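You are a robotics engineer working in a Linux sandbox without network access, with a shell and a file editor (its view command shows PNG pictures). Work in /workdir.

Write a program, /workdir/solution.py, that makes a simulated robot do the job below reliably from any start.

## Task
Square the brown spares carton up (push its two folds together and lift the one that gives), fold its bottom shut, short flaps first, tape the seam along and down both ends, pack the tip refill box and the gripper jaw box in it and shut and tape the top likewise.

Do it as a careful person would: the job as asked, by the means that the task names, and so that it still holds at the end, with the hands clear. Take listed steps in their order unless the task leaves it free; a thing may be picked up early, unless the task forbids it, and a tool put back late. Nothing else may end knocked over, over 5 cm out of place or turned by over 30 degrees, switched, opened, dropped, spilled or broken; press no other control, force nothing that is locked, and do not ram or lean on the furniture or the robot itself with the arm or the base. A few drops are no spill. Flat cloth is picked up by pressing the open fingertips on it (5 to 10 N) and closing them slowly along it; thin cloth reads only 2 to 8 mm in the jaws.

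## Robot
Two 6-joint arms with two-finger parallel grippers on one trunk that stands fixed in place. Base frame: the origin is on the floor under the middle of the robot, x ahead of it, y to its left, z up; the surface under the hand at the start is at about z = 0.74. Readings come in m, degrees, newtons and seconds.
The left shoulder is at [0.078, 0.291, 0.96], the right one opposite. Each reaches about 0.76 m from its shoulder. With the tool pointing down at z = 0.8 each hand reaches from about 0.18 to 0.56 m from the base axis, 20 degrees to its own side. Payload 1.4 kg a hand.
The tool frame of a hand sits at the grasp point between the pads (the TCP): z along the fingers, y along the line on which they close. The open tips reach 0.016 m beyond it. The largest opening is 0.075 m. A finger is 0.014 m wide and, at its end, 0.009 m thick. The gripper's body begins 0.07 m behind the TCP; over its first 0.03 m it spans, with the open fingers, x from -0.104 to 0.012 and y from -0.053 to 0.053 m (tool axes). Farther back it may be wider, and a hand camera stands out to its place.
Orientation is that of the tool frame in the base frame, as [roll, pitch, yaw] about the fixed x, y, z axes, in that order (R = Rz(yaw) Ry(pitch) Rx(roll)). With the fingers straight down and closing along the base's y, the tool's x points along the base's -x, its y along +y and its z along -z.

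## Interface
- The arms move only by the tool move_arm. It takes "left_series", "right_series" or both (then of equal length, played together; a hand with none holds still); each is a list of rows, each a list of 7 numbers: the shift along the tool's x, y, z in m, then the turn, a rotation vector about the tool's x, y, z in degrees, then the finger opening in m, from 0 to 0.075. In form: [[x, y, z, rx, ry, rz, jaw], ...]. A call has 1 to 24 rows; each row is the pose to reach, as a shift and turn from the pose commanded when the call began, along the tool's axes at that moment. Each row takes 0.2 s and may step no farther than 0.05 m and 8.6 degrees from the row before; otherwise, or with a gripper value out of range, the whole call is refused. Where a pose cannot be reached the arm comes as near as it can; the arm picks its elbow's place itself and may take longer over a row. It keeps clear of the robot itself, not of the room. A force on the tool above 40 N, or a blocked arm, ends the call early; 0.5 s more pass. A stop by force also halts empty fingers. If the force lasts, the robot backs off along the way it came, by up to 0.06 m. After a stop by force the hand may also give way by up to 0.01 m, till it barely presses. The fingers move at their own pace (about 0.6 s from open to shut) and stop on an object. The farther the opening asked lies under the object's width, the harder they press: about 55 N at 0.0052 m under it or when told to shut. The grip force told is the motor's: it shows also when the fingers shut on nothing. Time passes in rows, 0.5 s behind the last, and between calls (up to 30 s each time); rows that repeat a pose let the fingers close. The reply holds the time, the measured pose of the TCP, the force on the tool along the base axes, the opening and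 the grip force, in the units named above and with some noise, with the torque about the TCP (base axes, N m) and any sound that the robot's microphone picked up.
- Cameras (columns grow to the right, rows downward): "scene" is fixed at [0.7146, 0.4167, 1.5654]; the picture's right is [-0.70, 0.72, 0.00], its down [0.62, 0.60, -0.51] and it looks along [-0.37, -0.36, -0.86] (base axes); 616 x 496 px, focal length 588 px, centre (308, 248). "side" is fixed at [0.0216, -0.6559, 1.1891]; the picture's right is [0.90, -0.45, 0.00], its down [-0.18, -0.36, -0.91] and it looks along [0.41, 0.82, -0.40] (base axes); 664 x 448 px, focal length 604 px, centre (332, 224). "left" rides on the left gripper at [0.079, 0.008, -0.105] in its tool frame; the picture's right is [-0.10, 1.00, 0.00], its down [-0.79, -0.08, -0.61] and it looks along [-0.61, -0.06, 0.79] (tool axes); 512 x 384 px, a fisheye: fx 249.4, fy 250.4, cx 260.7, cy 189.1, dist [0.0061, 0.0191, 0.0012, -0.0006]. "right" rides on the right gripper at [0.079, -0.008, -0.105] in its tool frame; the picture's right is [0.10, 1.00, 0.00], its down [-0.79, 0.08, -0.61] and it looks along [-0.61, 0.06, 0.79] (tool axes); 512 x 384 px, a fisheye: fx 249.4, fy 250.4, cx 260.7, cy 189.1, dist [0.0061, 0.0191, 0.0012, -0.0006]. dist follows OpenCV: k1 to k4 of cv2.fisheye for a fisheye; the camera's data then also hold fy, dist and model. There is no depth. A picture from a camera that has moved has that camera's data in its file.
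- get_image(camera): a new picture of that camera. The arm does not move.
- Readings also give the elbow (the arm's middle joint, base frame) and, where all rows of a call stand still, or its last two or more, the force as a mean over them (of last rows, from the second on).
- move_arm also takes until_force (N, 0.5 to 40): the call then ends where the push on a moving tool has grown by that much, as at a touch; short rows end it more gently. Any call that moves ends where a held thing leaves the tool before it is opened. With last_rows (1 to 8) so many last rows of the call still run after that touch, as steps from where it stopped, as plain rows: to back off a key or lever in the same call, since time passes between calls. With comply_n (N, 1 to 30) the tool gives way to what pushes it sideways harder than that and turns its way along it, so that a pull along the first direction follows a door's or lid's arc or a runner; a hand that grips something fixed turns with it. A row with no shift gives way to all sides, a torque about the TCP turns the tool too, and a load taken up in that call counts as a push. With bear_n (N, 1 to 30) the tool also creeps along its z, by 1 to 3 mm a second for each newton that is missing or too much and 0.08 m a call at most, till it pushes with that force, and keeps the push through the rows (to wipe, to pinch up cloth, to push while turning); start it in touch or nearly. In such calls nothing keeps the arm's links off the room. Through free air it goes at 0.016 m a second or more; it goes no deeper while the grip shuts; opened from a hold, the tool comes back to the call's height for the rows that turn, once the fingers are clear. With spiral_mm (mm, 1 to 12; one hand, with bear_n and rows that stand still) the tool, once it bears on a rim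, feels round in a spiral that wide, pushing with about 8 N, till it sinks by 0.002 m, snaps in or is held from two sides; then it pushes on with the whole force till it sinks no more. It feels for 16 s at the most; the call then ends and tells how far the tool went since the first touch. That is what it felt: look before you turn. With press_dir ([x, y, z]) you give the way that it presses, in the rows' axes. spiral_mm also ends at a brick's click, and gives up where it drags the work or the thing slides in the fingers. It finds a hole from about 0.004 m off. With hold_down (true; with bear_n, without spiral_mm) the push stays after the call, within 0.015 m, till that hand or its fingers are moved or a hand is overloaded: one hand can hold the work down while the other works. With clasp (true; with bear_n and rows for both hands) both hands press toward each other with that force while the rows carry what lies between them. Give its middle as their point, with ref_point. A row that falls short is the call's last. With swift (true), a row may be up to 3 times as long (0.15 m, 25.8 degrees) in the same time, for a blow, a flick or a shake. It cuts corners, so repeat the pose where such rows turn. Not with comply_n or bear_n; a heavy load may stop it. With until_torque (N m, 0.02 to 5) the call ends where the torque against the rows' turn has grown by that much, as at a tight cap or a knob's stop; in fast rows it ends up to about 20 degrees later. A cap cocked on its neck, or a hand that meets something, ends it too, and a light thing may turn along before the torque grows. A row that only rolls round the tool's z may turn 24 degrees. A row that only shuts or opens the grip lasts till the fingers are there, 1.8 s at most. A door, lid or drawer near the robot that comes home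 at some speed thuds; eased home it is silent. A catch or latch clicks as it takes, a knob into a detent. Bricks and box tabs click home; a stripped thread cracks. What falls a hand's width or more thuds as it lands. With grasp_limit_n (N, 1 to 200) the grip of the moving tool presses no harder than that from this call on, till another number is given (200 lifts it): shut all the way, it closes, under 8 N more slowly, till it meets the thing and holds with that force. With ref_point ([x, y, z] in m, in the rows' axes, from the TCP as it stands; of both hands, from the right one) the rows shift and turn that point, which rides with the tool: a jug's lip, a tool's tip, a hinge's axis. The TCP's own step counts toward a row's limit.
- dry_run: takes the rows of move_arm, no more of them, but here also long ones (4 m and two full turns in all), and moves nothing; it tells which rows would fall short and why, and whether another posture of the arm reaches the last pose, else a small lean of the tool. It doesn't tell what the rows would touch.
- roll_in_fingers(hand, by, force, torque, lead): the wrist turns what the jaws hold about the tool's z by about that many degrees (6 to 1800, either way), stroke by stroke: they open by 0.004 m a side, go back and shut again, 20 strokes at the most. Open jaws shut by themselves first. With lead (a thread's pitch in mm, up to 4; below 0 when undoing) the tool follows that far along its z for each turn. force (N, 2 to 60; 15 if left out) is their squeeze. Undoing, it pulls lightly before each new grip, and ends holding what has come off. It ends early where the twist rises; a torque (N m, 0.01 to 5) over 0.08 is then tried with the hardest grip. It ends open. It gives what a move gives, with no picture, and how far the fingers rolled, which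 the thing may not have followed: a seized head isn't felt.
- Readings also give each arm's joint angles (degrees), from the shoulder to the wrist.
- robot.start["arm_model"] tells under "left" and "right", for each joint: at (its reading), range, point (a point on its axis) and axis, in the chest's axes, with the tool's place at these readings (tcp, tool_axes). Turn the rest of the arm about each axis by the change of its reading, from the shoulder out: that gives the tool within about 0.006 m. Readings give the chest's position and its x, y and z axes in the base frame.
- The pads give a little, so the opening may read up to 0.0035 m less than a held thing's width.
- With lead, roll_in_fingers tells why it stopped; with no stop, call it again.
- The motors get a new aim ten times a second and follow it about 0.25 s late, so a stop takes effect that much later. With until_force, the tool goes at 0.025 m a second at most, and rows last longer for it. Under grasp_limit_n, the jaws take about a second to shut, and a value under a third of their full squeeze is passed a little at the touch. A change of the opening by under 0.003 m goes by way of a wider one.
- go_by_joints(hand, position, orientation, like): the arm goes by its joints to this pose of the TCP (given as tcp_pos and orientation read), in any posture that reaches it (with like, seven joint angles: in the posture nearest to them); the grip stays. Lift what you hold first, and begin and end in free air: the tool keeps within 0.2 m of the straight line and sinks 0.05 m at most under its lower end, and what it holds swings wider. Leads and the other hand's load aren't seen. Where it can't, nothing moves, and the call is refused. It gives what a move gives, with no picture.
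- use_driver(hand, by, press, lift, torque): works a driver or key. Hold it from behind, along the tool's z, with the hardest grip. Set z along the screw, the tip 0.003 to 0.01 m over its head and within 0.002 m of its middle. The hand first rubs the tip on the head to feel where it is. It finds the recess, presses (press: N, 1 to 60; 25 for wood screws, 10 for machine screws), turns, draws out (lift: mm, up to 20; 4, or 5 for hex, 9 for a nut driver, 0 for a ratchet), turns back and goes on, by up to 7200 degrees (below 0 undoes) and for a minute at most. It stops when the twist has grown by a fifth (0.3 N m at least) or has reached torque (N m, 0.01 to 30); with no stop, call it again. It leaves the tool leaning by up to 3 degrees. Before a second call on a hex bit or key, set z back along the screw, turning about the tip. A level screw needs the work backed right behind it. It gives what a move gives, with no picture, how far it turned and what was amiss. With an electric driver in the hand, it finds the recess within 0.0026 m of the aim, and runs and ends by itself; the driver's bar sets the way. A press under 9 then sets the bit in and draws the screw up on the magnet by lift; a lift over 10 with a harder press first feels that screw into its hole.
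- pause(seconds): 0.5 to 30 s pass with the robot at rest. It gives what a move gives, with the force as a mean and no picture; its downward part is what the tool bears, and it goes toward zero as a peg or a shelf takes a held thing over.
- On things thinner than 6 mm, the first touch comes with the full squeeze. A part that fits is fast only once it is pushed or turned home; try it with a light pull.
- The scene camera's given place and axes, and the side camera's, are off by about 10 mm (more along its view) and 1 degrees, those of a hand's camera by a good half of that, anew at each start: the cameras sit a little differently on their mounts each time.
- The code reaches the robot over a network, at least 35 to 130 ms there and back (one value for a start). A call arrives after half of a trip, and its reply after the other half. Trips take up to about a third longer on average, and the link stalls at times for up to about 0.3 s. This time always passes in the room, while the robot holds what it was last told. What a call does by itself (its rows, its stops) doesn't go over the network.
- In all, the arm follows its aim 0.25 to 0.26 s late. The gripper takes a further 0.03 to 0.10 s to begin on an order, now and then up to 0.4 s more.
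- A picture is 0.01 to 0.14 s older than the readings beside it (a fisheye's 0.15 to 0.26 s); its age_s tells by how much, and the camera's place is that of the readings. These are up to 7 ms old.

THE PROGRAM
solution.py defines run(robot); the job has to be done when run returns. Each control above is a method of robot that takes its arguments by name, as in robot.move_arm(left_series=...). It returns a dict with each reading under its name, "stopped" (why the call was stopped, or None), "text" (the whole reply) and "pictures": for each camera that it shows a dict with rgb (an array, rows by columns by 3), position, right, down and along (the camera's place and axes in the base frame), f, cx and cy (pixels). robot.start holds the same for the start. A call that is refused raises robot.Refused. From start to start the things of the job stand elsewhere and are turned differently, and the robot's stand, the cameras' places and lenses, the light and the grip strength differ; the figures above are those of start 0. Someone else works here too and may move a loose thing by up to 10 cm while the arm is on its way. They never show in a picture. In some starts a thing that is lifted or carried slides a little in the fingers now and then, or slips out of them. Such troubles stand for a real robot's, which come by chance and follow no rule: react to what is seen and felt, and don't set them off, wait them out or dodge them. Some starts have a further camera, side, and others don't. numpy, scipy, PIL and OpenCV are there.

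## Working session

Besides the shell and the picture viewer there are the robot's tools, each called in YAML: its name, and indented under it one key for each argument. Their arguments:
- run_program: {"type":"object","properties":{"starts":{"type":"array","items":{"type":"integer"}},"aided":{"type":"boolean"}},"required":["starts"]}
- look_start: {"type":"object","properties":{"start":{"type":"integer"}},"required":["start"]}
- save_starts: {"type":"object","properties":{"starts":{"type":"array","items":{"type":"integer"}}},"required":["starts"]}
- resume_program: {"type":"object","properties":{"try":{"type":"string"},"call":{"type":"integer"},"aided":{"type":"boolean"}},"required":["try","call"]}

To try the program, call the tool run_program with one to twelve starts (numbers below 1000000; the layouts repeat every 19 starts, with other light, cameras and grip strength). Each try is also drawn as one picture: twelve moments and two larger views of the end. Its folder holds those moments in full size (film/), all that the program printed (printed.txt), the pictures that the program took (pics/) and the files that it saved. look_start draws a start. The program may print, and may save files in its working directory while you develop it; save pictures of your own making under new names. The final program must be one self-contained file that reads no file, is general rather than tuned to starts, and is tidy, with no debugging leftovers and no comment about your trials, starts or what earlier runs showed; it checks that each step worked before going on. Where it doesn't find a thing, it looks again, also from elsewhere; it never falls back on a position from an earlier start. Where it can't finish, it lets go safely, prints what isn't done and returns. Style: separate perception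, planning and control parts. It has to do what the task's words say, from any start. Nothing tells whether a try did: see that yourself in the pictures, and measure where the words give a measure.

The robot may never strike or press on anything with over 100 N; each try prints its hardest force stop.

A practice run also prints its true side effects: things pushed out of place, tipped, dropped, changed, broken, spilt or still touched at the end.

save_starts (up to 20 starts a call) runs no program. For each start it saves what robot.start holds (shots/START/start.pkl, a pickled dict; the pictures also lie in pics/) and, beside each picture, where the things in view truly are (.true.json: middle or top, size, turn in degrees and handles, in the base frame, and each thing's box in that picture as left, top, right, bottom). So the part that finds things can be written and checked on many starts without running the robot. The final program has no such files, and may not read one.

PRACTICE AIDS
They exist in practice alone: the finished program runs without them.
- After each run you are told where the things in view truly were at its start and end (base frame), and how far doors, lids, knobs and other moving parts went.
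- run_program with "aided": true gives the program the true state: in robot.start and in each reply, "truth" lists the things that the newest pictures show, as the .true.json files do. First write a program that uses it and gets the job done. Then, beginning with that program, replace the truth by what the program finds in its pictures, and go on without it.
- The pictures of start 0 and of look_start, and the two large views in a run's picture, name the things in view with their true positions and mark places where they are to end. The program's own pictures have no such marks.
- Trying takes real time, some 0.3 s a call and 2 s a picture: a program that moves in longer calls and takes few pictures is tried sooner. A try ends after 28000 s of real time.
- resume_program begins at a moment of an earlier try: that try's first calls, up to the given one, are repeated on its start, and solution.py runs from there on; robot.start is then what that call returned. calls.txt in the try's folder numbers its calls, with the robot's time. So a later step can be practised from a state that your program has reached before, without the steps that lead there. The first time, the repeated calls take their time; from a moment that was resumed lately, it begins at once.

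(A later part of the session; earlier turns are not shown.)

```bash
cd /workdir; cat s/e_control.py
```

```text
# ======================================================================================================
# Control
# ======================================================================================================

STIFFNESS = np.array([75.0, 85, 80, 10, 12, 10])            # N m for each radian
FRICTION = np.array([0.35, 1.1, 1.0, 1.35, 1.15, 1.35])     # how far each joint trails its command
BACKLASH = np.array([0.15, 0, 0, 0.5, 0.35, 0.65])          # how far each joint trails its reading
SETTLED = np.array([0.17, 0.2, 0.2, 0.4, 0.4, 0.9])
ROW_TIME, ROW_SHIFT, ROW_TURN, ROWS = 0.2, 0.047, 8.2, 24

Load = namedtuple('Load', 'name grasp grip origin')


class Interrupted(Exception):
    """A motion was stopped, or something isn't as expected; the step may be tried again."""


class Arm:
    """What is known of one arm. Commands lead the aim by what the soft joints lose to friction and load."""

    def __init__(self, name, start):
        self.name = name
        self.kinematics = Kinematics(start['arm_model'][name], np.array(start['chest position']))
        self.offsets, self.load = np.zeros(6), None
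        self.read(start)
        self.jaw = JAW_OPEN
        self.forget_command()

    def read(self, reply):
        orientation = Rotation.from_euler('xyz', reply[self.name + '_orientation'], degrees=True).as_matrix()
        self.q_read = np.array(reply[self.name + '_joint angles'])[JOINTS]
        self.read_pose(pose(orientation, reply[self.name + '_tcp_pos']))
        self.width = reply[self.name + '_grip_width']

    def read_pose(self, T):
        self.reading, self.q_read = T, self.kinematics.inverse(T, self.q_read, 3)[0]

    @property
    def q(self):
        return self.q_read + self.offsets - BACKLASH * self.ways

    @property
    def T(self):
        return self.kinematics.forward(self.q)

    def forget_command(self):
        """After a stop the robot's commanded pose is the one that it reads."""
        self.ways, self.wrench, self.trim = np.zeros((3, 6))
        self.commanded, self.aim, self.q_aim = self.reading, self.T, self.q

    def set_offsets(self, offsets):
        self.q_aim, self.offsets = self.q_aim + offsets - self.offsets, offsets
        self.aim = self.kinematics.forward(self.q_aim)

    def spheres(self, q, whole=False):
        """The arm's spheres in a posture, with those of what it holds."""
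        spheres = self.kinematics.spheres(q, self.jaw)[:None if whole else -UPPER_ARM]
        if self.load is None:
            return spheres
        return np.vstack([spheres, placed_spheres(self.kinematics.forward(q) @ inv(self.load.grasp), self.load.grip.spheres)])

    def command_for(self, T, wrench):
        """Takes a new aim and gives the pose to command for it."""
        q = self.kinematics.inverse(T, self.q_aim)[0]
        self.ways = np.clip(self.ways + (q - self.q_aim) / 0.4, -1, 1)
        self.q_aim, self.aim, self.wrench = q, T, wrench
        if self.load is not None:
            lever = apply(T @ inv(self.load.grasp), self.load.grip.balance) - T[:3, 3]
            wrench = wrench + np.r_[Z, np.cross(lever, Z)] * self.load.grip.weight
        lead = np.degrees(self.kinematics.jacobian(q)[1].T @ wrench / STIFFNESS) + (FRICTION + BACKLASH) * self.ways
        q = q - self.offsets + lead + self.trim
        return self.kinematics.forward(np.clip(q, self.kinematics.low + 2, self.kinematics.high - 2))

    def nudge(self):
        """The pose to command so that the joints make up what they miss; one that turns back is led gently."""
        miss = self.q_aim - self.q
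        way = np.where(abs(miss) > SETTLED, np.sign(miss), 0)
        self.trim = np.where(way * self.ways > 0.9, self.trim + 0.8 * miss, np.where(way, -0.45 * FRICTION * way, self.trim))
        self.ways = np.where(way, way, self.ways)
        return self.command_for(self.aim, self.wrench)

    def error(self):
        """How far the fingertips are from their aim."""
        return apply(self.T, 0.014 * Z) - apply(self.aim, 0.014 * Z)


class Rig:
    """Moves both arms through aims."""

    def __init__(self, robot):
        self.robot, self.sounds, self.adrift, self.chance = robot, '', set(), np.random.default_rng(0)
        self.arms = {hand: Arm(hand, robot.start) for hand in HANDS}

    def _take(self, reply):
        self.sounds += str(reply.get('heard', ''))
        for arm in self.arms.values():
            arm.read(reply)

    def heard(self):
        """The sounds since this was last asked."""
        sounds, self.sounds = self.sounds, ''
        return sounds

    def move(self, left=None, right=None, speed=0.15, turn=None, rows=1, hold=0, by_joints=False, **options):
        """Takes each hand through its poses or aims in step with the other; every leg lasts so many rows or more."""
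        paths = {hand: [aim if isinstance(aim, Aim) else Aim(aim) for aim in (path if isinstance(path, list) else [path])]
                 for hand, path in zip(HANDS, (left, right)) if path is not None}
        turn = turn or np.clip(40 * speed, 2, 6)
        plan = {hand: [] for hand in paths}
        for i in range(max(map(len, paths.values()))):
            legs = {hand: self._leg(self.arms[hand], path[min(i, len(path) - 1)], by_joints) for hand, path in paths.items()}
            count = max(rows, *(int(np.ceil(max(shift / speed / ROW_TIME, bend / turn, change / 4) - 0.01))
                                for _, shift, bend, change in legs.values()))
            for hand, (along, *_) in legs.items():
                arm = self.arms[hand]
                plan[hand] += [(arm.command_for(*along(k / count)), arm.jaw) for k in range(1, count + 1)]
        self._play({hand: steps + steps[-1:] * hold for hand, steps in plan.items()}, **options)

    def move_both(self, pairs, **options):
        self.move(*map(list, zip(*pairs)), **options)

    @staticmethod
    def _leg(arm, aim, by_joints):
        """A function that gives pose and wrench along the way to an aim; its length, its turn and its change of force."""
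        start, first, q = arm.aim, arm.wrench, arm.q_aim
        end = start if aim.T is None else aim.T
        last = np.r_[aim.force, np.cross(end[:3, :3] @ aim.at, aim.force)]
        shift, bend = apart(start, end)
        swing = arm.kinematics.solve(end, q)[0] - q if by_joints else np.zeros(6)
        if aim.jaw is not None:
            arm.jaw = aim.jaw
        if shift > 0.004 or bend > 2:
            arm.trim = np.zeros(6)

        def along(share):
            T = arm.kinematics.forward(q + swing * share) if by_joints and share < 1 else between(start, end, share)
            return T, first + (last - first) * share

        return along, shift, max(bend, abs(swing).max()), length((last - first)[:3])

    def _play(self, plan, **options):
        rows, before = {hand: [] for hand in plan}, {hand: self.arms[hand].commanded for hand in plan}
        for steps in zip(*plan.values()):
            spans = [apart(before[hand], T) for hand, (T, _) in zip(plan, steps)]
            count = int(max(max(shift / ROW_SHIFT, bend / ROW_TURN) for shift, bend in spans)) + 1
            for hand, (T, jaw) in zip(plan, steps):
                rows[hand] += [(between(before[hand], T, k / count), jaw) for k in range(1, count + 1)]
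                before[hand] = T
        for first in range(0, max(map(len, rows.values())), ROWS):
            series = {}
            for hand in rows:
                arm, part = self.arms[hand], rows[hand][first:first + ROWS]
                series[hand + '_series'] = [[*untwist(inv(arm.commanded) @ T).tolist(), float(np.clip(jaw, 0, JAW_OPEN))]
                                            for T, jaw in part]
                arm.commanded = part[-1][0]
            reply = self.robot.move_arm(**series, **options)
            self._take(reply)
            if reply['stopped']:
                self._restart(HANDS, 'now the measured one' not in reply['stopped'])
                raise Interrupted(reply['stopped'])
            if 'out of reach' in reply['text']:
                miss = max(length(self.arms[hand].error()) for hand in plan)
                self._restart(plan, True)
                if miss > 0.015:
                    raise Interrupted('a pose was out of reach')
                return

    def _restart(self, hands, in_doubt):
        """After a call that ended early, goes on from where the hands are; that is only roughly what is commanded."""
        for hand in hands:
            self.arms[hand].forget_command()
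            self.adrift.add(hand)
        if in_doubt:
            self.anchor()

    def anchor(self):
        """Where a commanded pose is in doubt, commands the hand's aim outright."""
        for arm in map(self.arms.get, sorted(self.adrift)):
            T = arm.command_for(arm.aim, arm.wrench)
            orientation = Rotation.from_matrix(T[:3, :3]).as_euler('xyz', degrees=True)
            try:
                self._take(self.robot.go_by_joints(hand=arm.name, position=T[:3, 3].tolist(),
                                                   orientation=orientation.tolist(),
                                                   like=np.insert(arm.q_read, 2, 0).tolist()))
            except self.robot.Refused:
                continue
            arm.commanded = T
            self.adrift.remove(arm.name)

    def settle(self, *hands):
        """Nudges free hands till they are within 2 mm of their aims."""
        for _ in range(3):
            plan = {arm.name: [(arm.nudge(), arm.jaw)] for arm in map(self.arms.get, hands) if length(arm.error()) > 0.002}
            if plan:
                self._play(plan)

    def travel(self, space, left=None, right=None):
        """Takes the hands to their aims through free air, one after the other."""
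        goals = {hand: aim if isinstance(aim, Aim) else Aim(aim) for hand, aim in zip(HANDS, (left, right))
                 if aim is not None}
        goals = {hand: aim for hand, aim in goals.items() if aim.jaw is not None or not np.allclose(aim.T, self.arms[hand].aim)}
        self.anchor()
        while goals:
            routes = {}
            for hand, aim in goals.items():
                arm = self.arms[hand]
                arm.jaw = arm.jaw if aim.jaw is None else aim.jaw
                routes[hand] = route(arm, self.arms[OTHER[hand]], aim.T, space, self.chance)
                if routes[hand][0] <= 0:
                    break
            hand = min(routes, key=lambda name: routes[name][0])
            del goals[hand]
            self.move(**{hand: routes[hand][1]}, speed=0.15 if self.arms[hand].load else 0.2, by_joints=True,
                      hold=int(not goals))
        self.adrift.update(hand for hand, aim in zip(HANDS, (left, right))
                           if aim is not None and length(self.arms[hand].error()) > 0.016)
        self.anchor()

    def pause(self, seconds):
        self._take(self.robot.pause(seconds=seconds))
```

```bash
cd /workdir; cat s/d_planning.py
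```

```text
# ======================================================================================================
# Planning
# ======================================================================================================

WORK_AREA = np.array([(0.2, -0.28), (0.6, -0.335), (0.6, 0.325), (0.2, 0.29)])    # the hands sweep it low
TABLE_EDGE = 0.25                           # the table begins no farther ahead than this
PARKING = ((0.22, 0.7), (-0.65, 0.55))      # where things may be set aside
UNSEEN = [(block(0.4, 1.0, 0.58), pose(p=[0.73, 0, TABLE])), (block(0.9, 2.0, 0.14), pose(p=[0.6, 0, TABLE]))]
FLAT_PLACE = level([0.368, 0.06, TABLE], -90)
FOLDING_PLACE = level([0.355, 0, TABLE], -90)
TAPING_PLACES = [level([x, y, TABLE], yaw) for x, y, yaw in ((0.42, -0.035, -33), (0.41, -0.035, -34), (0.405, -0.035, -37))]
SWINGING_PLACE = level([0.5, -0.605, TABLE], 56) @ pose(rot(Y, 180))     # of a gun that lies on its wrong face
RELAXED = np.array([0, 10, 110, 30, 90, 0.0])
SIGHT_LINE = rot(Y, 20)                     # turns the line that a hand's camera sees best along onto the tool's z
CAMERA = np.array([0.079, 0, -0.105])
# Where a hand's camera may stand as seen from what it looks at: the distance, and pairs of an azimuth,
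# counted toward the hand's side, and an elevation.
OUTER_BEARINGS = 0.42, ((180, 62), (150, 55), (180, 50), (150, 42), (-150, 50), (125, 55))
INNER_BEARINGS = 0.42, ((105, 45), (130, 45), (80, 42), (150, 55), (105, 30), (130, 30), (150, 35))
CLOSE_BEARINGS = 0.27, ((92, 30), (100, 30), (100, 40), (105, 33), (110, 28))


class Aim:
    """A tool pose (None: stay), the force to exert there at a point in tool axes, and the jaws' opening."""

    def __init__(self, T=None, force=NONE, jaw=None, at=0.012 * Z):
        self.T, self.force, self.jaw, self.at = T, np.asarray(force, float), jaw, at


# ------------------------------------------------------------------------------------------ free ways

class Space:
    """The boxes that an arm has to keep off."""

    def __init__(self, solids):
        self.solids, solids = solids, [*solids, *ROBOT_STAND, TABLE_TOP]
        self.R = np.array([T[:3, :3] for _, T in solids])
        self.p = np.array([T[:3, 3] for _, T in solids])
        self.half = np.array([solid.half for solid, _ in solids])

    def gaps(self, spheres):
        """For each box, how far the nearest of the spheres is from it."""
        beyond = abs((spheres[None, :, :3] - self.p[:, None]) @ self.R) - self.half[:, None]
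        return (length(np.maximum(beyond, 0)) + np.minimum(beyond.max(axis=2), 0) - spheres[:, 3]).min(axis=1)


def gap_between(these, those):
    """How far the spheres of two arms are apart, beyond what the robot itself keeps between them."""
    return (length(these[:, None, :3] - those[None, :, :3]) - these[:, 3:] - those[:, 3]).min() - 0.035


def route(arm, other, goal, space, chance, clearance=0.025):
    """A way by the joints to a pose. Gives how much clearance it lacks at its worst, and its poses."""
    kinematics, obstacle = arm.kinematics, other.spheres(other.q_aim, whole=True)

    def room(q):
        spheres = arm.spheres(q)
        return np.r_[space.gaps(spheres), gap_between(spheres, obstacle)]

    start, end = arm.q_aim, kinematics.solve(goal, arm.q_aim)[0]
    room_at_start, room_at_end = room(start), room(end)

    def lack(way, limit):
        worst = 0.0
        for a, b in zip(way, way[1:]):
            for q in np.linspace(a, b, int(abs(b - a).max() / 4) + 2)[1:]:
                near_ends = np.minimum(room_at_start + 0.001 * abs(q - start).max(),
                                       room_at_end + 0.001 * abs(q - end).max())
                worst = max(worst, (np.minimum(clearance, near_ends - 0.004) - room(q)).max())
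                if worst >= limit:
                    return worst
        return worst

    best = lack([start, end], 1), []
    for attempt in range(120):
        if best[0] <= 0:
            break
        vias = []
        for share in ([0.5], [0.15, 0.85])[attempt % 2]:
            T = kinematics.forward(start + (end - start) * np.clip(share + 0.2 * chance.normal(), 0, 1))
            detour = (0.04 * SIDE[arm.name] * Y + 0.1 * Z + 0.06 * chance.normal(size=3)) * min(1, 0.25 + attempt / 40)
            via = kinematics.inverse(shifted(T, detour), start + (end - start) * share, 12)[0]
            vias.append(np.clip(via, kinematics.low + 8, kinematics.high - 8))
        best = min(best, (lack([start, *vias, end], best[0]), vias), key=lambda tried: tried[0])
    return max(best[0], clearance - room_at_end[-1]), [kinematics.forward(q) for q in best[1]] + [goal]


def comfort(arm, poses, space=None, jaw=0.0):
    """A measure in degrees of how easily an arm takes some poses in turn; below 0 it can't."""
    q, worst = RELAXED, np.inf
    for k, T in enumerate(poses):
        q, miss = arm.kinematics.inverse(T, q, 25) if k else arm.kinematics.solve(T, q)
        worst = min(worst, arm.kinematics.ease(q, miss))
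        if space and worst > 0:
            worst = min(worst, 2000 * space.gaps(arm.kinematics.spheres(q, jaw)[:-UPPER_ARM]).min())
    return worst


# ------------------------------------------------------------------------------------------ viewpoints

def gaze(target, azimuth, elevation, distance, roll):
    """The tool pose from which the hand's camera looks at a point."""
    away = rot(Z, azimuth) @ rot(Y, -elevation) @ X
    R = axes(-away, -Z) @ rot(Z, roll) @ SIGHT_LINE
    return pose(R, target + distance * away - R @ CAMERA)


def hiding(spheres, camera, marks):
    """The share of some marks that an arm's spheres hide from a camera."""
    return (nearest_sphere(spheres * [1, 1, 1, 1.4], camera, unit(marks - camera)) < length(marks - camera)).mean()


def viewpoints(arm, target, space, other_arm, scene_camera, bearings=None):
    """Poses from which a hand sees a point; first those in which the arm leaves the scene camera's view free."""
    marks = target + np.array(list(product((-0.1, 0, 0.1), (-0.13, 0, 0.13), (-0.03, 0.05))))
    distance, directions = bearings or (OUTER_BEARINGS if target[1] * SIDE[arm.name] > 0.15 else INNER_BEARINGS)
    found = []
    for azimuth, elevation in directions:
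        for roll in (0, 45, -45, 90):
            T = gaze(target, azimuth * SIDE[arm.name], elevation, distance, roll * SIDE[arm.name])
            q, miss = arm.kinematics.inverse(T, RELAXED, 20)
            spheres = arm.kinematics.spheres(q, JAW_OPEN)
            room = min(space.gaps(spheres[:-UPPER_ARM]).min(), gap_between(spheres, other_arm))
            if arm.kinematics.ease(q, miss) > 8 and room > 0.04:
                found.append((hiding(spheres, scene_camera, marks) + 0.03 * len(found), T))
                break
    return [T for _, T in sorted(found, key=lambda view: view[0])]


def at_rest(hand, ahead=0.3, aside=0.3):
    return Aim(slanted([ahead, aside * SIDE[hand], 1.0], Y * SIDE[hand], 10))


def out_of_sight(arm, camera, thing, space):
    """The rest at which an arm hides the least of a thing from a camera."""
    def cost(aim):
        spheres = arm.kinematics.spheres(arm.kinematics.solve(aim.T, RELAXED)[0], JAW_OPEN)
        return hiding(spheres, camera, marks_of(thing)) + (comfort(arm, [aim.T], space) < 8)

    return min((at_rest(arm.name, *place) for place in product((0.3, 0.42, 0.2), (0.3, 0.42, 0.55, 0.68))), key=cost)


def calibration_poses(arm, other, target, space, count=9):
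    """Poses from which a hand sees the flat carton, with its joints as differently bent as can be."""
    chance, side, postures = np.random.default_rng(1), SIDE[arm.name], []
    obstacle = other.spheres(other.q_aim, whole=True)
    for _ in range(250):
        azimuth, elevation, distance, roll = chance.uniform((50, 35, 0.27, -110), (200, 88, 0.38, 110))
        q, miss = arm.kinematics.inverse(gaze(target, azimuth * side, elevation, distance, roll), RELAXED, 12)
        spheres = arm.kinematics.spheres(q, JAW_OPEN)
        if (arm.kinematics.ease(q, miss) > 10 and space.gaps(spheres[:-UPPER_ARM]).min() > 0.025
                and gap_between(spheres, obstacle) > 0.045):
            postures.append(q)
    chosen = [arm.q_aim]
    for _ in range(min(count, len(postures))):
        chosen.append(max(postures, key=lambda q: length((q - chosen) * [1.5, 1.5, 1.5, 1, 1, 0.6]).min()))
    tour = [chosen.pop(0)]
    while chosen:
        tour.append(chosen.pop(int(abs(chosen - tour[-1]).max(axis=1).argmin())))
    return [arm.kinematics.forward(q) for q in tour[1:]]


# ------------------------------------------------------------------------------------------ grasps

def fingertips(point, z, x, reach=0.010):
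    """The tool pose that puts the spot this far beyond the TCP on a point."""
    R = axes(z, x)
    return pose(R, np.asarray(point) - reach * R[:, 2])


def slanted(point, out, tilt):
    """Fingertips on a point, with the hand leaning toward out and its camera outermost."""
    return fingertips(point, -unit(out) * sin(tilt) - Z * cos(tilt), unit(out))


def gun_grasp(tilt=12, turn=0, along=0.0, roll=0):
    """The tool's pose in the gun's axes: on the handle close behind the roll, leaning back from it."""
    R = rot(HANDLE_WAY, roll) @ axes(-Z * cos(tilt) - HANDLE_WAY * sin(tilt), -HANDLE_WAY) @ rot(Z, turn)
    return pose(R, HANDLE + (along - 0.041) * HANDLE_WAY - (0.004 - 0.003 * cos(roll)) * Z)


def swinging_over(gun):
    """Plans to raise the gun by the end of its handle till it hangs, draw it in and lower it on its other face.

    It swings between the fingers, and comes down askew since its roll lies to one side. Gives the tool's and the gun's poses.
    """
    inward, end, size = unit(gun.T[:3, :3] @ HANDLE_WAY * [1, 1, 0]), HANDLE + 0.04 * HANDLE_WAY, 0.286
    foot = np.array([*(apply(gun.T, end) - size * inward)[:2], TABLE])
    tools, guns = [], []
    for angle, drawn, lift in ([(angle, 0, 0) for angle in range(0, 85, 14)] + [(90, 0, 0.03), (90, size, 0.03)]
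                               + [(angle, size, -0.004 * sin(angle)) for angle in range(96, 181, 14)]):
        point = foot + (size * cos(angle) + drawn) * inward + (size * sin(angle) + 0.028 * abs(cos(angle)) + lift) * Z
        pitch = np.interp(angle, (0, 90, 180), (0, 45, 24))
        tools.append(pose(axes(-inward * sin(pitch) - Z * cos(pitch), inward), point))
        askew = rot(Z, -22 * (angle > 90))
        guns.append(pose(askew @ rot(np.cross(inward, Z), angle) @ gun.T[:3, :3], point) @ pose(p=-end))
    return tools, guns


def swing_comfort(arm, gun, space):
    tools, guns = swinging_over(gun)
    swept = np.vstack([placed_spheres(T, GUN_SPHERES) for T in guns[1:]])
    room = min(space.gaps(swept)[:-1].min() - 0.01, tools[0][0, 3] - TABLE_EDGE)
    return min(2000 * room, comfort(arm, tools, space, 0.05))


def box_grasp(box, pitch, along=0.0, roll=0):
    """The tool's pose in a box's axes: across it at its top, with the hand's camera toward the box's +x."""
    return pose(rot(X, roll) @ rot(Y, pitch) @ np.diag([1, -1, -1]), [along, 0, box.size[2] / 2 - 0.002])


def turned_round(box):
    return box.at(box.T @ level(NONE, 180))


def grasp_comfort(arm, thing, grasp, space):
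    T = thing.T @ grasp
    return comfort(arm, [shifted(T, 0.06 * Z), T], Space(space.solids + thing.bulk()), min(thing.grip.width + 0.028, JAW_OPEN))


def best_grasp(arm, choices, space):
    """Of some triples of a cost, a thing and a grasp, the best; it is given with its comfort in place of the cost."""
    rated = [(grasp_comfort(arm, thing, grasp, space), cost, thing, grasp) for cost, thing, grasp in choices]
    ease, _, thing, grasp = max(rated, key=lambda choice: (choice[0] > 3, min(choice[0], 20) - choice[1]))
    return ease, thing, grasp


def packing_grasps(box, hand, place):
    """The grasps with which a hand fits in the carton while the box is at this place along it."""
    return [(0.3 * pitch, candidate, box_grasp(box, pitch, 0.003 - 0.0017 * pitch + SIDE[hand] * place))
            for candidate, pitch in product((box, turned_round(box)), (0, 10, 20))]


def moving_grasps(thing):
    """The grasps with which a thing can be set elsewhere."""
    if isinstance(thing, Gun):
        ways = product((12, 30, 50, -5, -25), (0, 180), (0, 0.03, 0.06), (0, 22, -22, 180, 158, -158))
        choices = [(0.1 * abs(tilt - 12) + turn / 60 + 150 * along + 0.3 * abs(wrapped(roll, 180)), thing,
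                    gun_grasp(tilt, turn, along, roll)) for tilt, turn, along, roll in ways]
        return [choice for choice in choices if (thing.T @ choice[2])[2, 2] < -0.2]
    return [(0.05 * abs(pitch) + 100 * along + 0.4 * abs(roll), box, box_grasp(thing, pitch, along, roll))
            for box, pitch, along, roll in product((thing, turned_round(thing)), (-20, 0, 20, 40), (0, 0.03), (0, 15, -15))]


def footprint(*things):
    return cv2.convexHull(np.float32(np.vstack([thing.corners()[:, :2] for thing in things])))[:, 0]


def clearance(these, those):
    """About how far two convex polygons are apart; below 0 they overlap."""
    gaps = []
    for a, b in ((these, those), (those, these)):
        sides = unit(np.roll(a, -1, axis=0) - a)
        normals = np.c_[sides[:, 1], -sides[:, 0]]
        gaps.append(((b @ normals.T).min(axis=0) - (a @ normals.T).max(axis=0)).max())
    return max(gaps)


def parking_places(thing, taken, most_turn):
    """The thing at free places of the table, clear of the polygons taken; the nearest come first."""
    (near, far), (right, left) = PARKING
    turns = [turn for turn in (0, 15, -15, 30, -30, 60, -60, 90, -90, 135, -135, 180) if abs(turn) <= most_turn]
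    steps = product(np.arange(-0.3, 0.31, 0.02), np.arange(-0.36, 0.37, 0.02), turns)
    for x, y, turn in sorted(steps, key=lambda step: np.hypot(*step[:2]) + abs(step[2]) / 2000 + (step[2] / 300) ** 2):
        moved = thing.nudged({'x': x, 'y': y, 'yaw': turn})
        shape = footprint(moved)
        if ((shape > (near, right)) & (shape < (far, left))).all() and all(
                clearance(shape, polygon) > gap for polygon, gap in taken):
            yield moved


# ------------------------------------------------------------------------------------------ the carton

def edge_on(footing, hand, along, height, tilt, across=0.0):
    """Shut fingers that lean out along the lying carton, with their inner edge at a place of its footing."""
    inward = SIDE[hand] * X
    middle = np.array([along, across, height]) - FINGER_THICK * (inward * cos(tilt) + Z * sin(tilt))
    return footing @ fingertips(middle, inward * sin(tilt) - Z * cos(tilt), -Y, FINGER_END)


def dragging(footing, height, press=0, across=0.0):
    """Both hands on the flat carton."""
    return [Aim(edge_on(footing, hand, along, height, 15, across), -press * Z, 0)
            for hand, along in zip(HANDS, (-0.03, 0.17))]


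def rolling(carton, goal, forward):
    """Plans a quarter roll away from the robot, with the carton clasped by its short walls.

    The hands take it near its middle, forward of it by so much. Gives a function that tells the hands' aims
    for an angle, a height over the table, a gap to the walls and a squeeze, and the carton as it ends.
    """
    start = level(carton.middle(), yaw_of(carton.T)) @ pose(p=-forward * Y)
    corners, held = apply(inv(start), carton.corners()), inv(start) @ carton.T
    end = goal @ pose(p=-held[2, 3] * Y)

    def aims(angle, height, gap=0.0, squeeze=0):
        frame = between(start, end, angle / 90)
        frame[2, 3] = TABLE + 0.002 + height - (corners @ rot(X, -angle).T)[:, 2].min()
        frame = frame @ pose(rot(X, 52 - angle))
        return [Aim(frame @ slanted(-side * X * (0.116 + gap), -side * X, 49) @ pose(rot(Z, -145 * side)),
                    side * squeeze * frame[:3, 0], 0) for side in SIDE.values()]

    return aims, carton.at(end @ pose(rot(X, -90)) @ held)


def can_roll(arms, carton):
    """Whether the hands can take the lying carton for a roll, with some room left to the robot's stand."""
    aims = rolling(carton, FOLDING_PLACE, 0.01)[0](0, 0.01, 0.01)
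    return all(comfort(arms[hand], [aim.T, shifted(aim.T, -0.017 * X)], Space([])) > 3 for hand, aim in zip(HANDS, aims))


def carrying(arms, carton, goal):
    """Plans to clasp the carton high on two walls and set it down at a goal.

    Gives a function that tells the hands' aims for a share of the way, a height, a gap and a squeeze.
    """
    start = carton.rim()
    end = shifted(goal, (start[2, 3] - TABLE) * Z)
    axis = 0 if abs(wrapped(yaw_of(start) + 90)) < 45 else 1
    space = Space(carton.solids())

    def aim(hand, style, share, height=0.0, gap=0.0, squeeze=0):
        frame = between(start, end, share)
        out = frame[:3, axis] * np.sign(start[1, axis]) * SIDE[hand]
        point = frame[:3, 3] + out * ((LONG, WIDE)[axis] / 2 + 0.011 + gap) + Z * (height - 0.018)
        return Aim(slanted(point, rot(Z, style[0]) @ out, 48) @ pose(rot(Z, style[1])), -squeeze * out, 0)

    def ease(hand, style):
        return min(comfort(arms[hand], [aim(hand, style, share, 0.02, 0.02).T for share in (0, 1)]) - 15,
                   comfort(arms[hand], [aim(hand, style, 0, 0, 0.006).T], space))

    styles = list(product((-50, -35, -20, 0, 20, 35, 50), (-135, -90, -45, 45, 90, 135, 180)))
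    best = {hand: max(styles, key=lambda style: ease(hand, style)) for hand in HANDS}
    return lambda *place, **more: [aim(hand, best[hand], *place, **more) for hand in HANDS]


def flap_axes(inward, angle):
    """The direction along a flap at this angle, and that out of its outer face."""
    return Z * cos(angle) + inward * sin(angle), Z * sin(angle) - inward * cos(angle)


def on_short_flap(rim, hand, angle, push=0, gap=0.0):
    """Shut fingers on the outside of the short flap on a hand's side."""
    inward = SIDE[hand] * X
    along, out = flap_axes(inward, angle)
    point = -inward * LONG / 2 - Z * BOARD + along * (0.058 - 0.00004 * angle) + out * (BOARD + 0.005 + gap)
    tilt = np.interp(angle, (-30, 0, 90, 150), (60, 55, 40, 20))
    return Aim(rim @ slanted(point, -inward, tilt), -push * rim[:3, :3] @ out, 0)


def in_short_flap(rim, hand, angle, push=0, gap=0.0, height=0.0):
    """Shut fingers on the inside of the short flap on a hand's side, which is bent out by this angle."""
    inward = SIDE[hand] * X
    along, out = flap_axes(inward, -angle)
    point = -inward * (LONG / 2 - (FINGER_THICK + gap) * cos(angle)) + along * 0.055
    point = point + Z * (0.004 * sin(angle) - BOARD + height)
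    return Aim(rim @ fingertips(point, -Z, -Y, 0.012), push * rim[:3, :3] @ out, 0)


def on_long_flap(rim, wall, angle, push=0, gap=0.0, radius=0.052):
    """Shut fingers on the outside of a long flap: the right hand's on the front one, the left hand's on the back one."""
    inward, place, lean, tilt, thick = {'front': (Y, -0.055, -Y, 57, 0.006),
                                        'back': (-Y, -0.03, 0.9 * Y - X, 50, 0.006 + 0.004 * cos(angle))}[wall]
    along, out = flap_axes(inward, angle)
    point = X * place - inward * WIDE / 2 + along * radius + out * (BOARD + thick + gap)
    return Aim(rim @ slanted(point, lean, tilt), -push * rim[:3, :3] @ out, 0)


def astride_back_flap(rim, across, height, jaw, pull=0):
    """The left hand with a finger on either side of the back flap; the inner one keeps the short flap down."""
    return Aim(rim @ slanted([-0.06, across, height], -X, 50), -pull * rim[:3, 1], jaw)


def against_front_wall(rim, gap, push=0):
    return Aim(rim @ slanted([-0.03, -0.08 - gap, -0.012], -Y, 57), push * rim[:3, 1], 0)


def pinching(rim, hand, height, jaw, wall=90):
    """The left hand round the upright back flap, or the right hand round the front flap."""
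    side = SIDE[hand]
    point = side * np.array([WIDE / 2 * cos(wall) - 0.04, WIDE / 2 * sin(wall) + BOARD / 2, 0]) + Z * (0.048 + height)
    return Aim(rim @ slanted(point, -side * X, 35), jaw=jaw)


def on_both_flaps(rim, angle, press=0, height=0.0):
    """The left hand with a finger on either long flap."""
    along, out = flap_axes(-Y, angle)
    finger = Y * WIDE / 2 + 0.047 * along + out * [0, 0.008, 0.009]
    return Aim(rim @ slanted([-0.06, 0, finger[2] + height], -X, 25), -press * Z, 2 * finger[1] - FINGER_THICK)


def beside_seam(rim, along, across, height=0.0, press=0):
    """The left hand on the shut back flap, with its elbow out of the tape gun's way."""
    point = [along, across, BOARD + 0.008 + height]
    return Aim(rim @ fingertips(point, 0.33 * X - 0.53 * Y - Z, rot(Z, 108) @ -X, 0.012), -press * Z, 0)


def gun_on_seam(rim, along, height, lean):
    """The gun with its roller over the seam, leading toward the left wall; its handle leans that way."""
    return rim @ pose(rot(Y, -lean) @ np.column_stack([X, Z, -Y]), [along, 0, BOARD + height])


def taping_place(leaflets):
    """The first of some handy places at which the gun keeps clear of the leaflet, or else the clearest."""
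    def gap(place):
        spheres = placed_spheres(gun_on_seam(shifted(place, 0.105 * Z), 0.135, -0.05, -8), GUN_SPHERES)
        return Space(solids_of(leaflets)).gaps(spheres)[:-len(ROBOT_STAND) - 1].min(initial=0.02)

    return max(TAPING_PLACES, key=gap)


def beside_box(carton, hand, across, height, tilt, pitch=0):
    """Shut fingers in the carton, with their tips this high over its floor."""
    R = rot(X, -tilt) @ rot(Z, 180 * (hand == 'left')) @ rot(Y, pitch) @ np.diag([1, -1, -1])
    return Aim(floor_of(carton) @ pose(R, [0, across, height]) @ pose(p=-FINGER_END * Z), jaw=0)


def floor_of(carton):
    return level([*carton.T[:2, 3], TABLE + 0.0085], yaw_of(carton.T))


def in_carton(carton, box, hand, along, across, height, tilt, pitch):
    """The pose of a box this high over the floor of the carton."""
    rise = box.size[2] / 2 * cos(tilt) + box.size[1] / 2 * abs(sin(tilt)) + height
    return floor_of(carton) @ pose(rot(X, -tilt) @ rot(Z, 180 * (hand == 'left')) @ rot(Y, pitch), [along, across, rise])
```

```bash
cd /workdir; cat s/a_geometry.py s/b_models.py
```

```text
"""Squares up a flat carton, shuts and tapes its bottom, packs two boxes in it, and shuts and tapes its top.

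The file has six parts: geometry, models of the robot and the things, perception, planning, control and
the job that ties them together. Lengths are in metres, angles in degrees and forces in newtons.
"""
import copy
from collections import namedtuple
from functools import lru_cache
from itertools import product

import cv2
import numpy as np
from scipy.ndimage import map_coordinates, uniform_filter
from scipy.optimize import least_squares
from scipy.spatial.transform import Rotation


# ======================================================================================================
# Geometry
# ======================================================================================================

X, Y, Z = np.eye(3)
NONE = np.zeros(3)


def sin(degrees):
    return np.sin(np.radians(degrees))


def cos(degrees):
    return np.cos(np.radians(degrees))


def length(vectors):
    return np.linalg.norm(vectors, axis=-1)


def unit(vectors):
    vectors = np.asarray(vectors, float)
    return vectors / np.maximum(length(vectors), 1e-12)[..., None]


def wrapped(degrees, period=360):
    return (degrees + period / 2) % period - period / 2


def skew(v):
    return np.array([[0, -v[2], v[1]], [v[2], 0, -v[0]], [-v[1], v[0], 0]])


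def rot(axis, degrees):
    K = skew(unit(axis))
    return np.eye(3) + sin(degrees) * K + (1 - cos(degrees)) * K @ K


def rotvec(R):
    return Rotation.from_matrix(R).as_rotvec()


def axes(z, x):
    """The rotation with this z axis and its x axis as near to x as can be."""
    z = unit(z)
    x = unit(x - z * np.dot(x, z))
    return np.column_stack([x, skew(z) @ x, z])


def pose(R=np.eye(3), p=NONE):
    T = np.eye(4)
    T[:3, :3], T[:3, 3] = R, p
    return T


def level(p, yaw):
    return pose(rot(Z, yaw), p)


def inv(T):
    return pose(T[:3, :3].T, -T[:3, :3].T @ T[:3, 3])


def apply(T, points):
    return np.asarray(points) @ T[:3, :3].T + T[:3, 3]


def shifted(T, by):
    return pose(T[:3, :3], T[:3, 3] + by)


def yaw_of(T):
    return np.degrees(np.arctan2(T[1, 0], T[0, 0]))


def twist(step):
    """The pose that a shift and a rotation vector in degrees stand for."""
    return pose(rot(step[3:], length(step[3:])), step[:3])


def untwist(T):
    return np.r_[T[:3, 3], np.degrees(rotvec(T[:3, :3]))]


def between(A, B, share):
    return A @ twist(share * untwist(inv(A) @ B))


def apart(A, B):
    """The distance and the angle between two poses."""
    step = untwist(inv(A) @ B)
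    return length(step[:3]), length(step[3:])


# ======================================================================================================
# Models
# ======================================================================================================

TABLE = 0.74
HANDS = ('left', 'right')
SIDE = {'left': 1, 'right': -1}
OTHER = {'left': 'right', 'right': 'left'}
JOINTS = [0, 1, 3, 4, 5, 6]                 # the third of the seven readings is no joint
JAW_OPEN = 0.075
FINGER_END = 0.016                          # how far the fingers reach beyond the TCP
FINGER_THICK = 0.009
UPPER_ARM = 6                               # how many spheres stand for the upper arm

PALM_SPHERES = np.array(
    [(x, y, -0.07, 0.011) for x in np.linspace(-0.085, 0.002, 5) for y in np.linspace(-0.043, 0.043, 5)]
    + [(-0.044, 0, z, 0.031) for z in (-0.105, -0.13, -0.155, -0.18)]
    + [(-0.083, 0, -0.09, 0.016), (0.05, 0, -0.115, 0.008), (0.03, 0, -0.117, 0.008), (0.01, 0, -0.12, 0.008),
       (0.083, 0, -0.11, 0.021)])
FINGER_SPHERES = np.array([(x, 0, z, 0.005) for x, z in (
    (0.002, 0.011), (-0.002, 0.011), (0.003, -0.005), (0.004, -0.02), (0.005, -0.035), (0.006, -0.05),
    (-0.013, -0.002), (-0.027, -0.016), (-0.043, -0.03), (-0.062, -0.043), (-0.085, -0.053),
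    (-0.02, -0.035), (-0.04, -0.05))])


def placed_spheres(T, spheres):
    return np.c_[apply(T, spheres[:, :3]), spheres[:, 3]]


class Kinematics:
    """One arm's chain of six joints, in the base frame."""

    def __init__(self, model, chest):
        self.at = np.array(model['at'])[JOINTS]
        self.low, self.high = np.array(model['range'])[JOINTS].T
        self.points = np.array(model['point'])[JOINTS] + chest
        self.axes = unit(np.array(model['axis'])[JOINTS])
        self.skews = np.array([skew(axis) for axis in self.axes])
        tool_axes = np.array(model['tool_axes'])
        self.tool = pose(axes(tool_axes[2], tool_axes[0]), np.array(model['tcp']) + chest)

    def chain(self, q):
        """The tool's pose, and a point on the axis of each joint with that axis."""
        turn = (q - self.at)[:, None, None]
        turns = np.eye(3) + sin(turn) * self.skews + (1 - cos(turn)) * self.skews @ self.skews
        R, p, points, directions = np.eye(3), NONE, [], []
        for point, axis, r in zip(self.points, self.axes, turns):
            points.append(R @ point + p)
            directions.append(R @ axis)
            R = R @ r
            p = points[-1] - R @ point
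        return pose(R, p) @ self.tool, np.array(points), np.array(directions)

    def forward(self, q):
        return self.chain(q)[0]

    def jacobian(self, q):
        T, points, directions = self.chain(q)
        return T, np.vstack([np.cross(directions, T[:3, 3] - points).T, directions.T])

    def inverse(self, goal, q, steps=60):
        """The joint angles near q that come nearest to a pose, and by how much they miss it."""
        q = np.array(q, float)
        for _ in range(steps):
            T, J = self.jacobian(q)
            error = np.r_[goal[:3, 3] - T[:3, 3], 0.2 * rotvec(goal[:3, :3] @ T[:3, :3].T)]
            if length(error) < 1e-4:
                break
            J[3:] *= 0.2
            step = np.degrees(np.linalg.solve(J.T @ J + 1e-4 * np.eye(6), J.T @ error))
            q, before = np.clip(q + step * min(1, 20 / abs(step).max()), self.low, self.high), q
            if abs(q - before).max() < 1e-3:
                break
        return q, length(error)

    def ease(self, q, miss=0.0):
        """How many degrees a posture is from the joints' limits and from a stretched elbow."""
        return min((q - self.low).min(), (self.high - q).min(), q[2] - 20) - 1000 * miss

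    def solve(self, goal, q):
        """As inverse, but from other postures too where the one near q falls short."""
        tries = []
        for seed in [q] + [[20, 10, 110, 30, 90, roll] for roll in (0, 80, -80)]:
            tries.append(self.inverse(goal, seed, 30))
            if tries[-1][1] < 1e-3:
                break
        return min(tries, key=lambda tried: tried[1])

    def spheres(self, q, jaw):
        """Spheres that fill the fingers, the palm, the wrist, the forearm and, last, the upper arm."""
        T, P, A = self.chain(q)
        out = np.array([0, jaw / 2 + 0.005, 0, 0])
        hand = np.vstack([FINGER_SPHERES + out, FINGER_SPHERES - out, PALM_SPHERES])
        links = [(*(P[4] + A[4] * t), r) for t, r in ((0, 0.032), (0.03, 0.032), (-0.07, 0.022))]
        links += [(*(P[3] + A[3] * t), 0.034) for t in (-0.01, 0.01)]
        links += [(*((P[3] + P[4] - A[4] * 0.04) / 2), 0.033)]
        links += [(*(P[3] + (P[2] - P[3]) * t), 0.036) for t in np.linspace(0.15, 1, 7)]
        links += [(*P[2], 0.06)] + [(*(P[1] + (P[2] - P[1]) * t), 0.045) for t in np.linspace(0.8, 0, UPPER_ARM - 1)]
        return np.vstack([placed_spheres(T, hand), links])


class Solid:
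    """A convex prism of one colour: a counterclockwise polygon in x and y, drawn out along z."""

    def __init__(self, outline, half_height, colour):
        outline = np.array(outline, float)
        n = len(outline)
        sides = unit(np.roll(outline, -1, axis=0) - outline)
        self.colour = colour
        self.corners = np.vstack([np.c_[outline, np.full(n, z)] for z in (-half_height, half_height)])
        self.half = abs(self.corners).max(axis=0)
        self.normals = np.vstack([np.c_[sides[:, 1], -sides[:, 0], np.zeros(n)], -Z, Z])
        self.offsets = (self.corners @ self.normals.T).max(axis=0)
        marks = []
        for i in range(n):
            j = (i + 1) % n
            for a, b, faces in ((i, j, (i, n)), (i + n, j + n, (i, n + 1)), (j, j + n, (i, j))):
                edge = self.corners[b] - self.corners[a]
                count = int(round(length(edge) / 0.008))
                marks += [(self.corners[a] + edge * (k + 0.5) / count, unit(edge), faces) for k in range(count)]
        self.marks, self.mark_directions, self.mark_faces = map(np.array, zip(*marks))

    def entry(self, T, origin, rays):
        """How far each ray goes before it meets this solid at pose T."""
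        normals = self.normals @ T[:3, :3].T
        room = self.offsets - normals @ (origin - T[:3, 3])
        rate = rays @ normals.T + 1e-12
        enter = np.where(rate < 0, room / rate, 0).max(axis=1)
        leave = np.where(rate > 0, room / rate, np.inf).min(axis=1)
        return np.where(enter < leave, enter, np.inf)


@lru_cache(maxsize=None)
def block(x, y, z, colour=None):
    return Solid([(x / 2, y / 2), (-x / 2, y / 2), (-x / 2, -y / 2), (x / 2, -y / 2)], z / 2, colour)


def disc(radius, height, colour=None):
    return Solid([(radius * cos(a), radius * sin(a)) for a in range(0, 360, 15)], height / 2, colour)


ROBOT_STAND = [(block(0.326, 0.88, 0.116), pose(p=[0, 0, 0.8])), (block(0.06, 0.06, 0.8), pose(p=[-0.035, 0, 1.2])),
               (block(0.13, 0.13, 0.16), pose(p=[0.07, 0.3, 0.93])),
               (block(0.13, 0.13, 0.16), pose(p=[0.07, -0.3, 0.93]))]
TABLE_TOP = (block(0.9, 2.0, 0.2), pose(p=[0.6, 0, TABLE - 0.1]))
# The ways in which a thing may be off, and how far; in the fingers they count along the tool's axes.
ON_TABLE = {'x': 0.03, 'y': 0.03, 'yaw': 15}
PROPPED = {'x': 0.02, 'y': 0.02, 'z': 0.02, 'roll': 12, 'pitch': 12, 'yaw': 12}
IN_FINGERS = {'x': 0.012, 'y': 0.0015, 'z': 0.007, 'roll': 1, 'pitch': 3, 'yaw': 1}


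# How a thing is held: its width between the fingers, the grip's force, its weight and where that acts, and its bulk.
Grip = namedtuple('Grip', 'width force weight balance spheres')


class Thing:
    """Something made of solids, with a pose T and the angles of its hinges."""
    period = 360                            # the turn about the vertical after which it looks the same
    plainness = 0.6                         # the share of its outline that shows at the least

    def __init__(self, name, parts, T=np.eye(4), grip=None):
        self.name, self.T, self.grip, self.angles, self.resting = name, T, grip, {}, True
        self._parts = parts

    def parts(self):
        return self._parts

    def freedoms(self):
        return ON_TABLE if self.resting and self.T[2, 2] > 0.9999 else PROPPED

    def solids(self):
        return [(solid, self.T @ T) for solid, T in self.parts()]

    def bulk(self):
        """The solids that a hand has to keep off as it grasps the thing."""
        return []

    def corners(self):
        return np.vstack([apply(T, solid.corners) for solid, T in self.solids()])

    def middle(self):
        return np.mean([T[:3, 3] for _, T in self.solids()], axis=0)

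    def at(self, T=None, resting=None, angles=()):
        """A copy at another pose or with other angles; one that rests is set down on the table."""
        other = copy.copy(self)
        other.T = self.T if T is None else T
        other.resting = self.resting if resting is None else resting
        other.angles = {**self.angles, **dict(angles)}
        if other.resting:
            other.T = shifted(other.T, Z * (TABLE - other.corners()[:, 2].min()))
        return other

    def moved(self, place):
        """A copy that stands as before, but at another level frame."""
        return self.at(place @ inv(level(self.T[:3, 3], yaw_of(self.T))) @ self.T)

    def fallen(self):
        """The ways in which it may lie after a fall from where it is."""
        return [self.at(level(self.T[:3, 3], yaw_of(self.T)), resting=True)]

    def nudged(self, steps):
        """A copy that is shifted and turned along the base's axes, and bent, by the named steps."""
        step = twist(np.array([steps.get(name, 0.0) for name in IN_FINGERS]))
        angles = {name: angle + steps[name] for name, angle in self.angles.items() if name in steps}
        return self.at(pose(step[:3, :3] @ self.T[:3, :3], self.T[:3, 3] + step[:3, 3]), angles=angles)


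def solids_of(things):
    return [solid for thing in things for solid in thing.solids()]


LONG, WIDE, BOARD, FLAP, SLOT = 0.21, 0.14, 0.0039, 0.0712, 0.003
WALLS = ('front', 'right', 'back', 'left')
HINGE = {'front': 0.0507, 'back': 0.0507, 'left': 0.0468, 'right': 0.0468}
ENDS = {'upper': 1, 'lower': -1}
FACING = {'front': 'back', 'back': 'front', 'left': 'left', 'right': 'right', 'upper': 'lower', 'lower': 'upper'}
LYING = pose(rot(X, 90))


class Carton(Thing):
    """Axes: x along the long walls to the right wall, y from the front to the back wall, z to the upper end.

    The angle 'wall' lies between the front and the left wall. A flap's angle is 0 in line with its wall
    and 90 when shut. The flat carton lies on its front wall, with the upper end toward the robot.
    """

    def __init__(self):
        super().__init__('carton', None, level(NONE, -90) @ LYING)
        self.angles = {'wall': 2.0, **{flap: 0.0 for flap in product(ENDS, WALLS)}}

    def parts(self):
        across = X * cos(self.angles['wall']) + Y * sin(self.angles['wall'])
        walls = {'front': (-across * WIDE / 2, X, -Y, LONG), 'back': (across * WIDE / 2, X, Y, LONG),
                 'left': (-X * LONG / 2, across, skew(Z) @ across, WIDE),
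                 'right': (X * LONG / 2, across, -skew(Z) @ across, WIDE)}
        parts = []
        for name, (middle, along, out, width) in walls.items():
            parts.append((block(width, 2 * HINGE[name], BOARD, 'card'),
                          pose(axes(out, along), middle + out * BOARD / 2)))
            for end, sign in ENDS.items():
                fold = self.angles[end, name]
                reach = sign * Z * cos(fold) - out * sin(fold)
                face = out * cos(fold) + sign * Z * sin(fold)
                centre = middle + sign * Z * HINGE[name] + reach * FLAP / 2 + face * BOARD / 2
                parts.append((block(width - 2 * SLOT, FLAP, BOARD, 'card'), pose(axes(face, along), centre)))
        return parts

    def freedoms(self):
        if self.angles['wall'] < 5:
            return ON_TABLE
        if abs(self.T[2, 2]) < 0.5:
            return {**ON_TABLE, 'wall': 8}
        end = 'upper' if self.T[2, 2] > 0 else 'lower'
        return {**ON_TABLE, 'wall': 4, **{(end, name): 8 for name in WALLS if self.angles[end, name] < 75}}

    def flap(self, name):
        return self.angles['upper', name]

    def laid(self, footing, wall):
        """A copy that lies on a footing with its walls at this angle."""
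        return self.at(footing @ pose(p=X * cos(wall) * WIDE / 2) @ LYING, angles={'wall': wall})

    def folded(self, **flaps):
        """A copy with the named upper flaps at other angles."""
        return self.at(angles={('upper', name): angle for name, angle in flaps.items()})

    def renamed(self):
        """The same carton with upper and lower, and front and back, exchanged."""
        angles = {(FACING[end], FACING[name]): self.angles[end, name] for end, name in product(ENDS, WALLS)}
        return self.at(self.T @ pose(rot(X, 180)), angles={'wall': 180 - self.angles['wall'], **angles})

    def footing(self):
        """Of a lying carton: a level frame on the table under the middle of the front wall."""
        middle = self.T[:3, 3] - self.T[:3, 0] * cos(self.angles['wall']) * WIDE / 2
        return level([*middle[:2], TABLE], yaw_of(self.T))

    def rim(self):
        """Of a standing carton: a level frame on its axis at the height of the upper long hinges."""
        return level(self.T[:3, 3] + Z * HINGE['front'], yaw_of(self.T))


class Box(Thing):
    period, plainness = 180, 0.5

    def __init__(self, name, size, colour):
        spheres = np.array([(x, 0, 0, 0.03) for x in np.linspace(-1, 1, 4) * (size[0] / 2 - 0.015)])
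        super().__init__(name, [(block(*size, colour), np.eye(4))], grip=Grip(size[1], 25, 1.0, NONE, spheres))
        self.size, self.colour = np.array(size), colour

    def fallen(self):
        flat, = super().fallen()
        return [flat, Box(self.name, self.size[[0, 2, 1]], self.colour).at(flat.T)]


ROLLER = 0.0125                             # radius of the tape gun's roller
HANDLE, HANDLE_WAY = np.array([0.001, 0.2325, -0.002]), unit([-0.132, 0.991, 0])
GUN_SPHERES = np.array(
    [(0, 0, z, 0.013) for z in (-0.018, 0, 0.018)] + [(0.024, 0.014, z, 0.006) for z in (-0.022, 0, 0.022)]
    + [(0.044 + 0.036 * cos(a), 0.113 + 0.036 * sin(a), z, 0.018) for a in range(0, 360, 45) for z in (-0.011, 0.011)]
    + [(0.007, y, z, 0.014) for y in (0.03, 0.06) for z in (-0.016, 0.016)]
    + [(0, y, 0, 0.018) for y in np.linspace(0.17, 0.28, 6)])


class Gun(Thing):
    """Axes: the origin in the roller, x to the side where the tape trails, y to the handle, z along the roller."""

    def __init__(self):
        frame = Solid([(-0.02, -0.095), (-0.005, -0.095), (0.03, 0), (0.025, 0.095), (-0.03, 0.095)], 0.001, None)
        super().__init__('tape gun', [
            (disc(0.054, 0.0495, 'tape'), pose(p=[0.044, 0.113, 0])),
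            (disc(0.037, 0.002, 'blue'), pose(p=[0.044, 0.113, 0.026])),
            (block(0.131, 0.0195, 0.0285, 'blue'), pose(axes(Z, HANDLE_WAY), HANDLE)),
            (block(0.044, 0.06, 0.058), pose(p=[0.008, 0.016, 0])),
            (block(0.03, 0.03, 0.048), pose(p=[0.02, 0.06, 0])),
            (frame, pose(p=[0.02, 0.09, -0.028]))],
            grip=Grip(0.022, 200, 4.3, np.array([0.035, 0.125, 0]), GUN_SPHERES))

    def lies_flat(self):
        """Whether it lies on the table on either face; on the wrong one it slopes a little."""
        return self.resting and abs(self.T[2, 2]) > 0.99

    @property
    def plainness(self):
        return 0.6 if self.lies_flat() else 0.7

    def bulk(self):
        roll, *_, (_, frame) = self.solids()
        return [roll, (block(0.07, 0.224, 0.002), frame)]

    def turned_over(self):
        """A copy that lies on its other face, with the handle where it was."""
        return self.at(self.T @ pose(rot(HANDLE_WAY, 180), HANDLE) @ pose(p=-HANDLE), resting=True)

    def fallen(self):
        flat, = super().fallen()
        return [flat, flat.turned_over()]


def leaflet():
    """A printed sheet that leans back on its stand. Axes: x along its foot, y to its back."""
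    return Thing('leaflet', [(block(0.42, 0.306, 0.002, 'paper'), pose(rot(X, 60), [0, -0.02, 0.1325])),
                             (block(0.40, 0.08, 0.18), pose(p=[0, 0.055, 0.09]))], level(NONE, -90))
```

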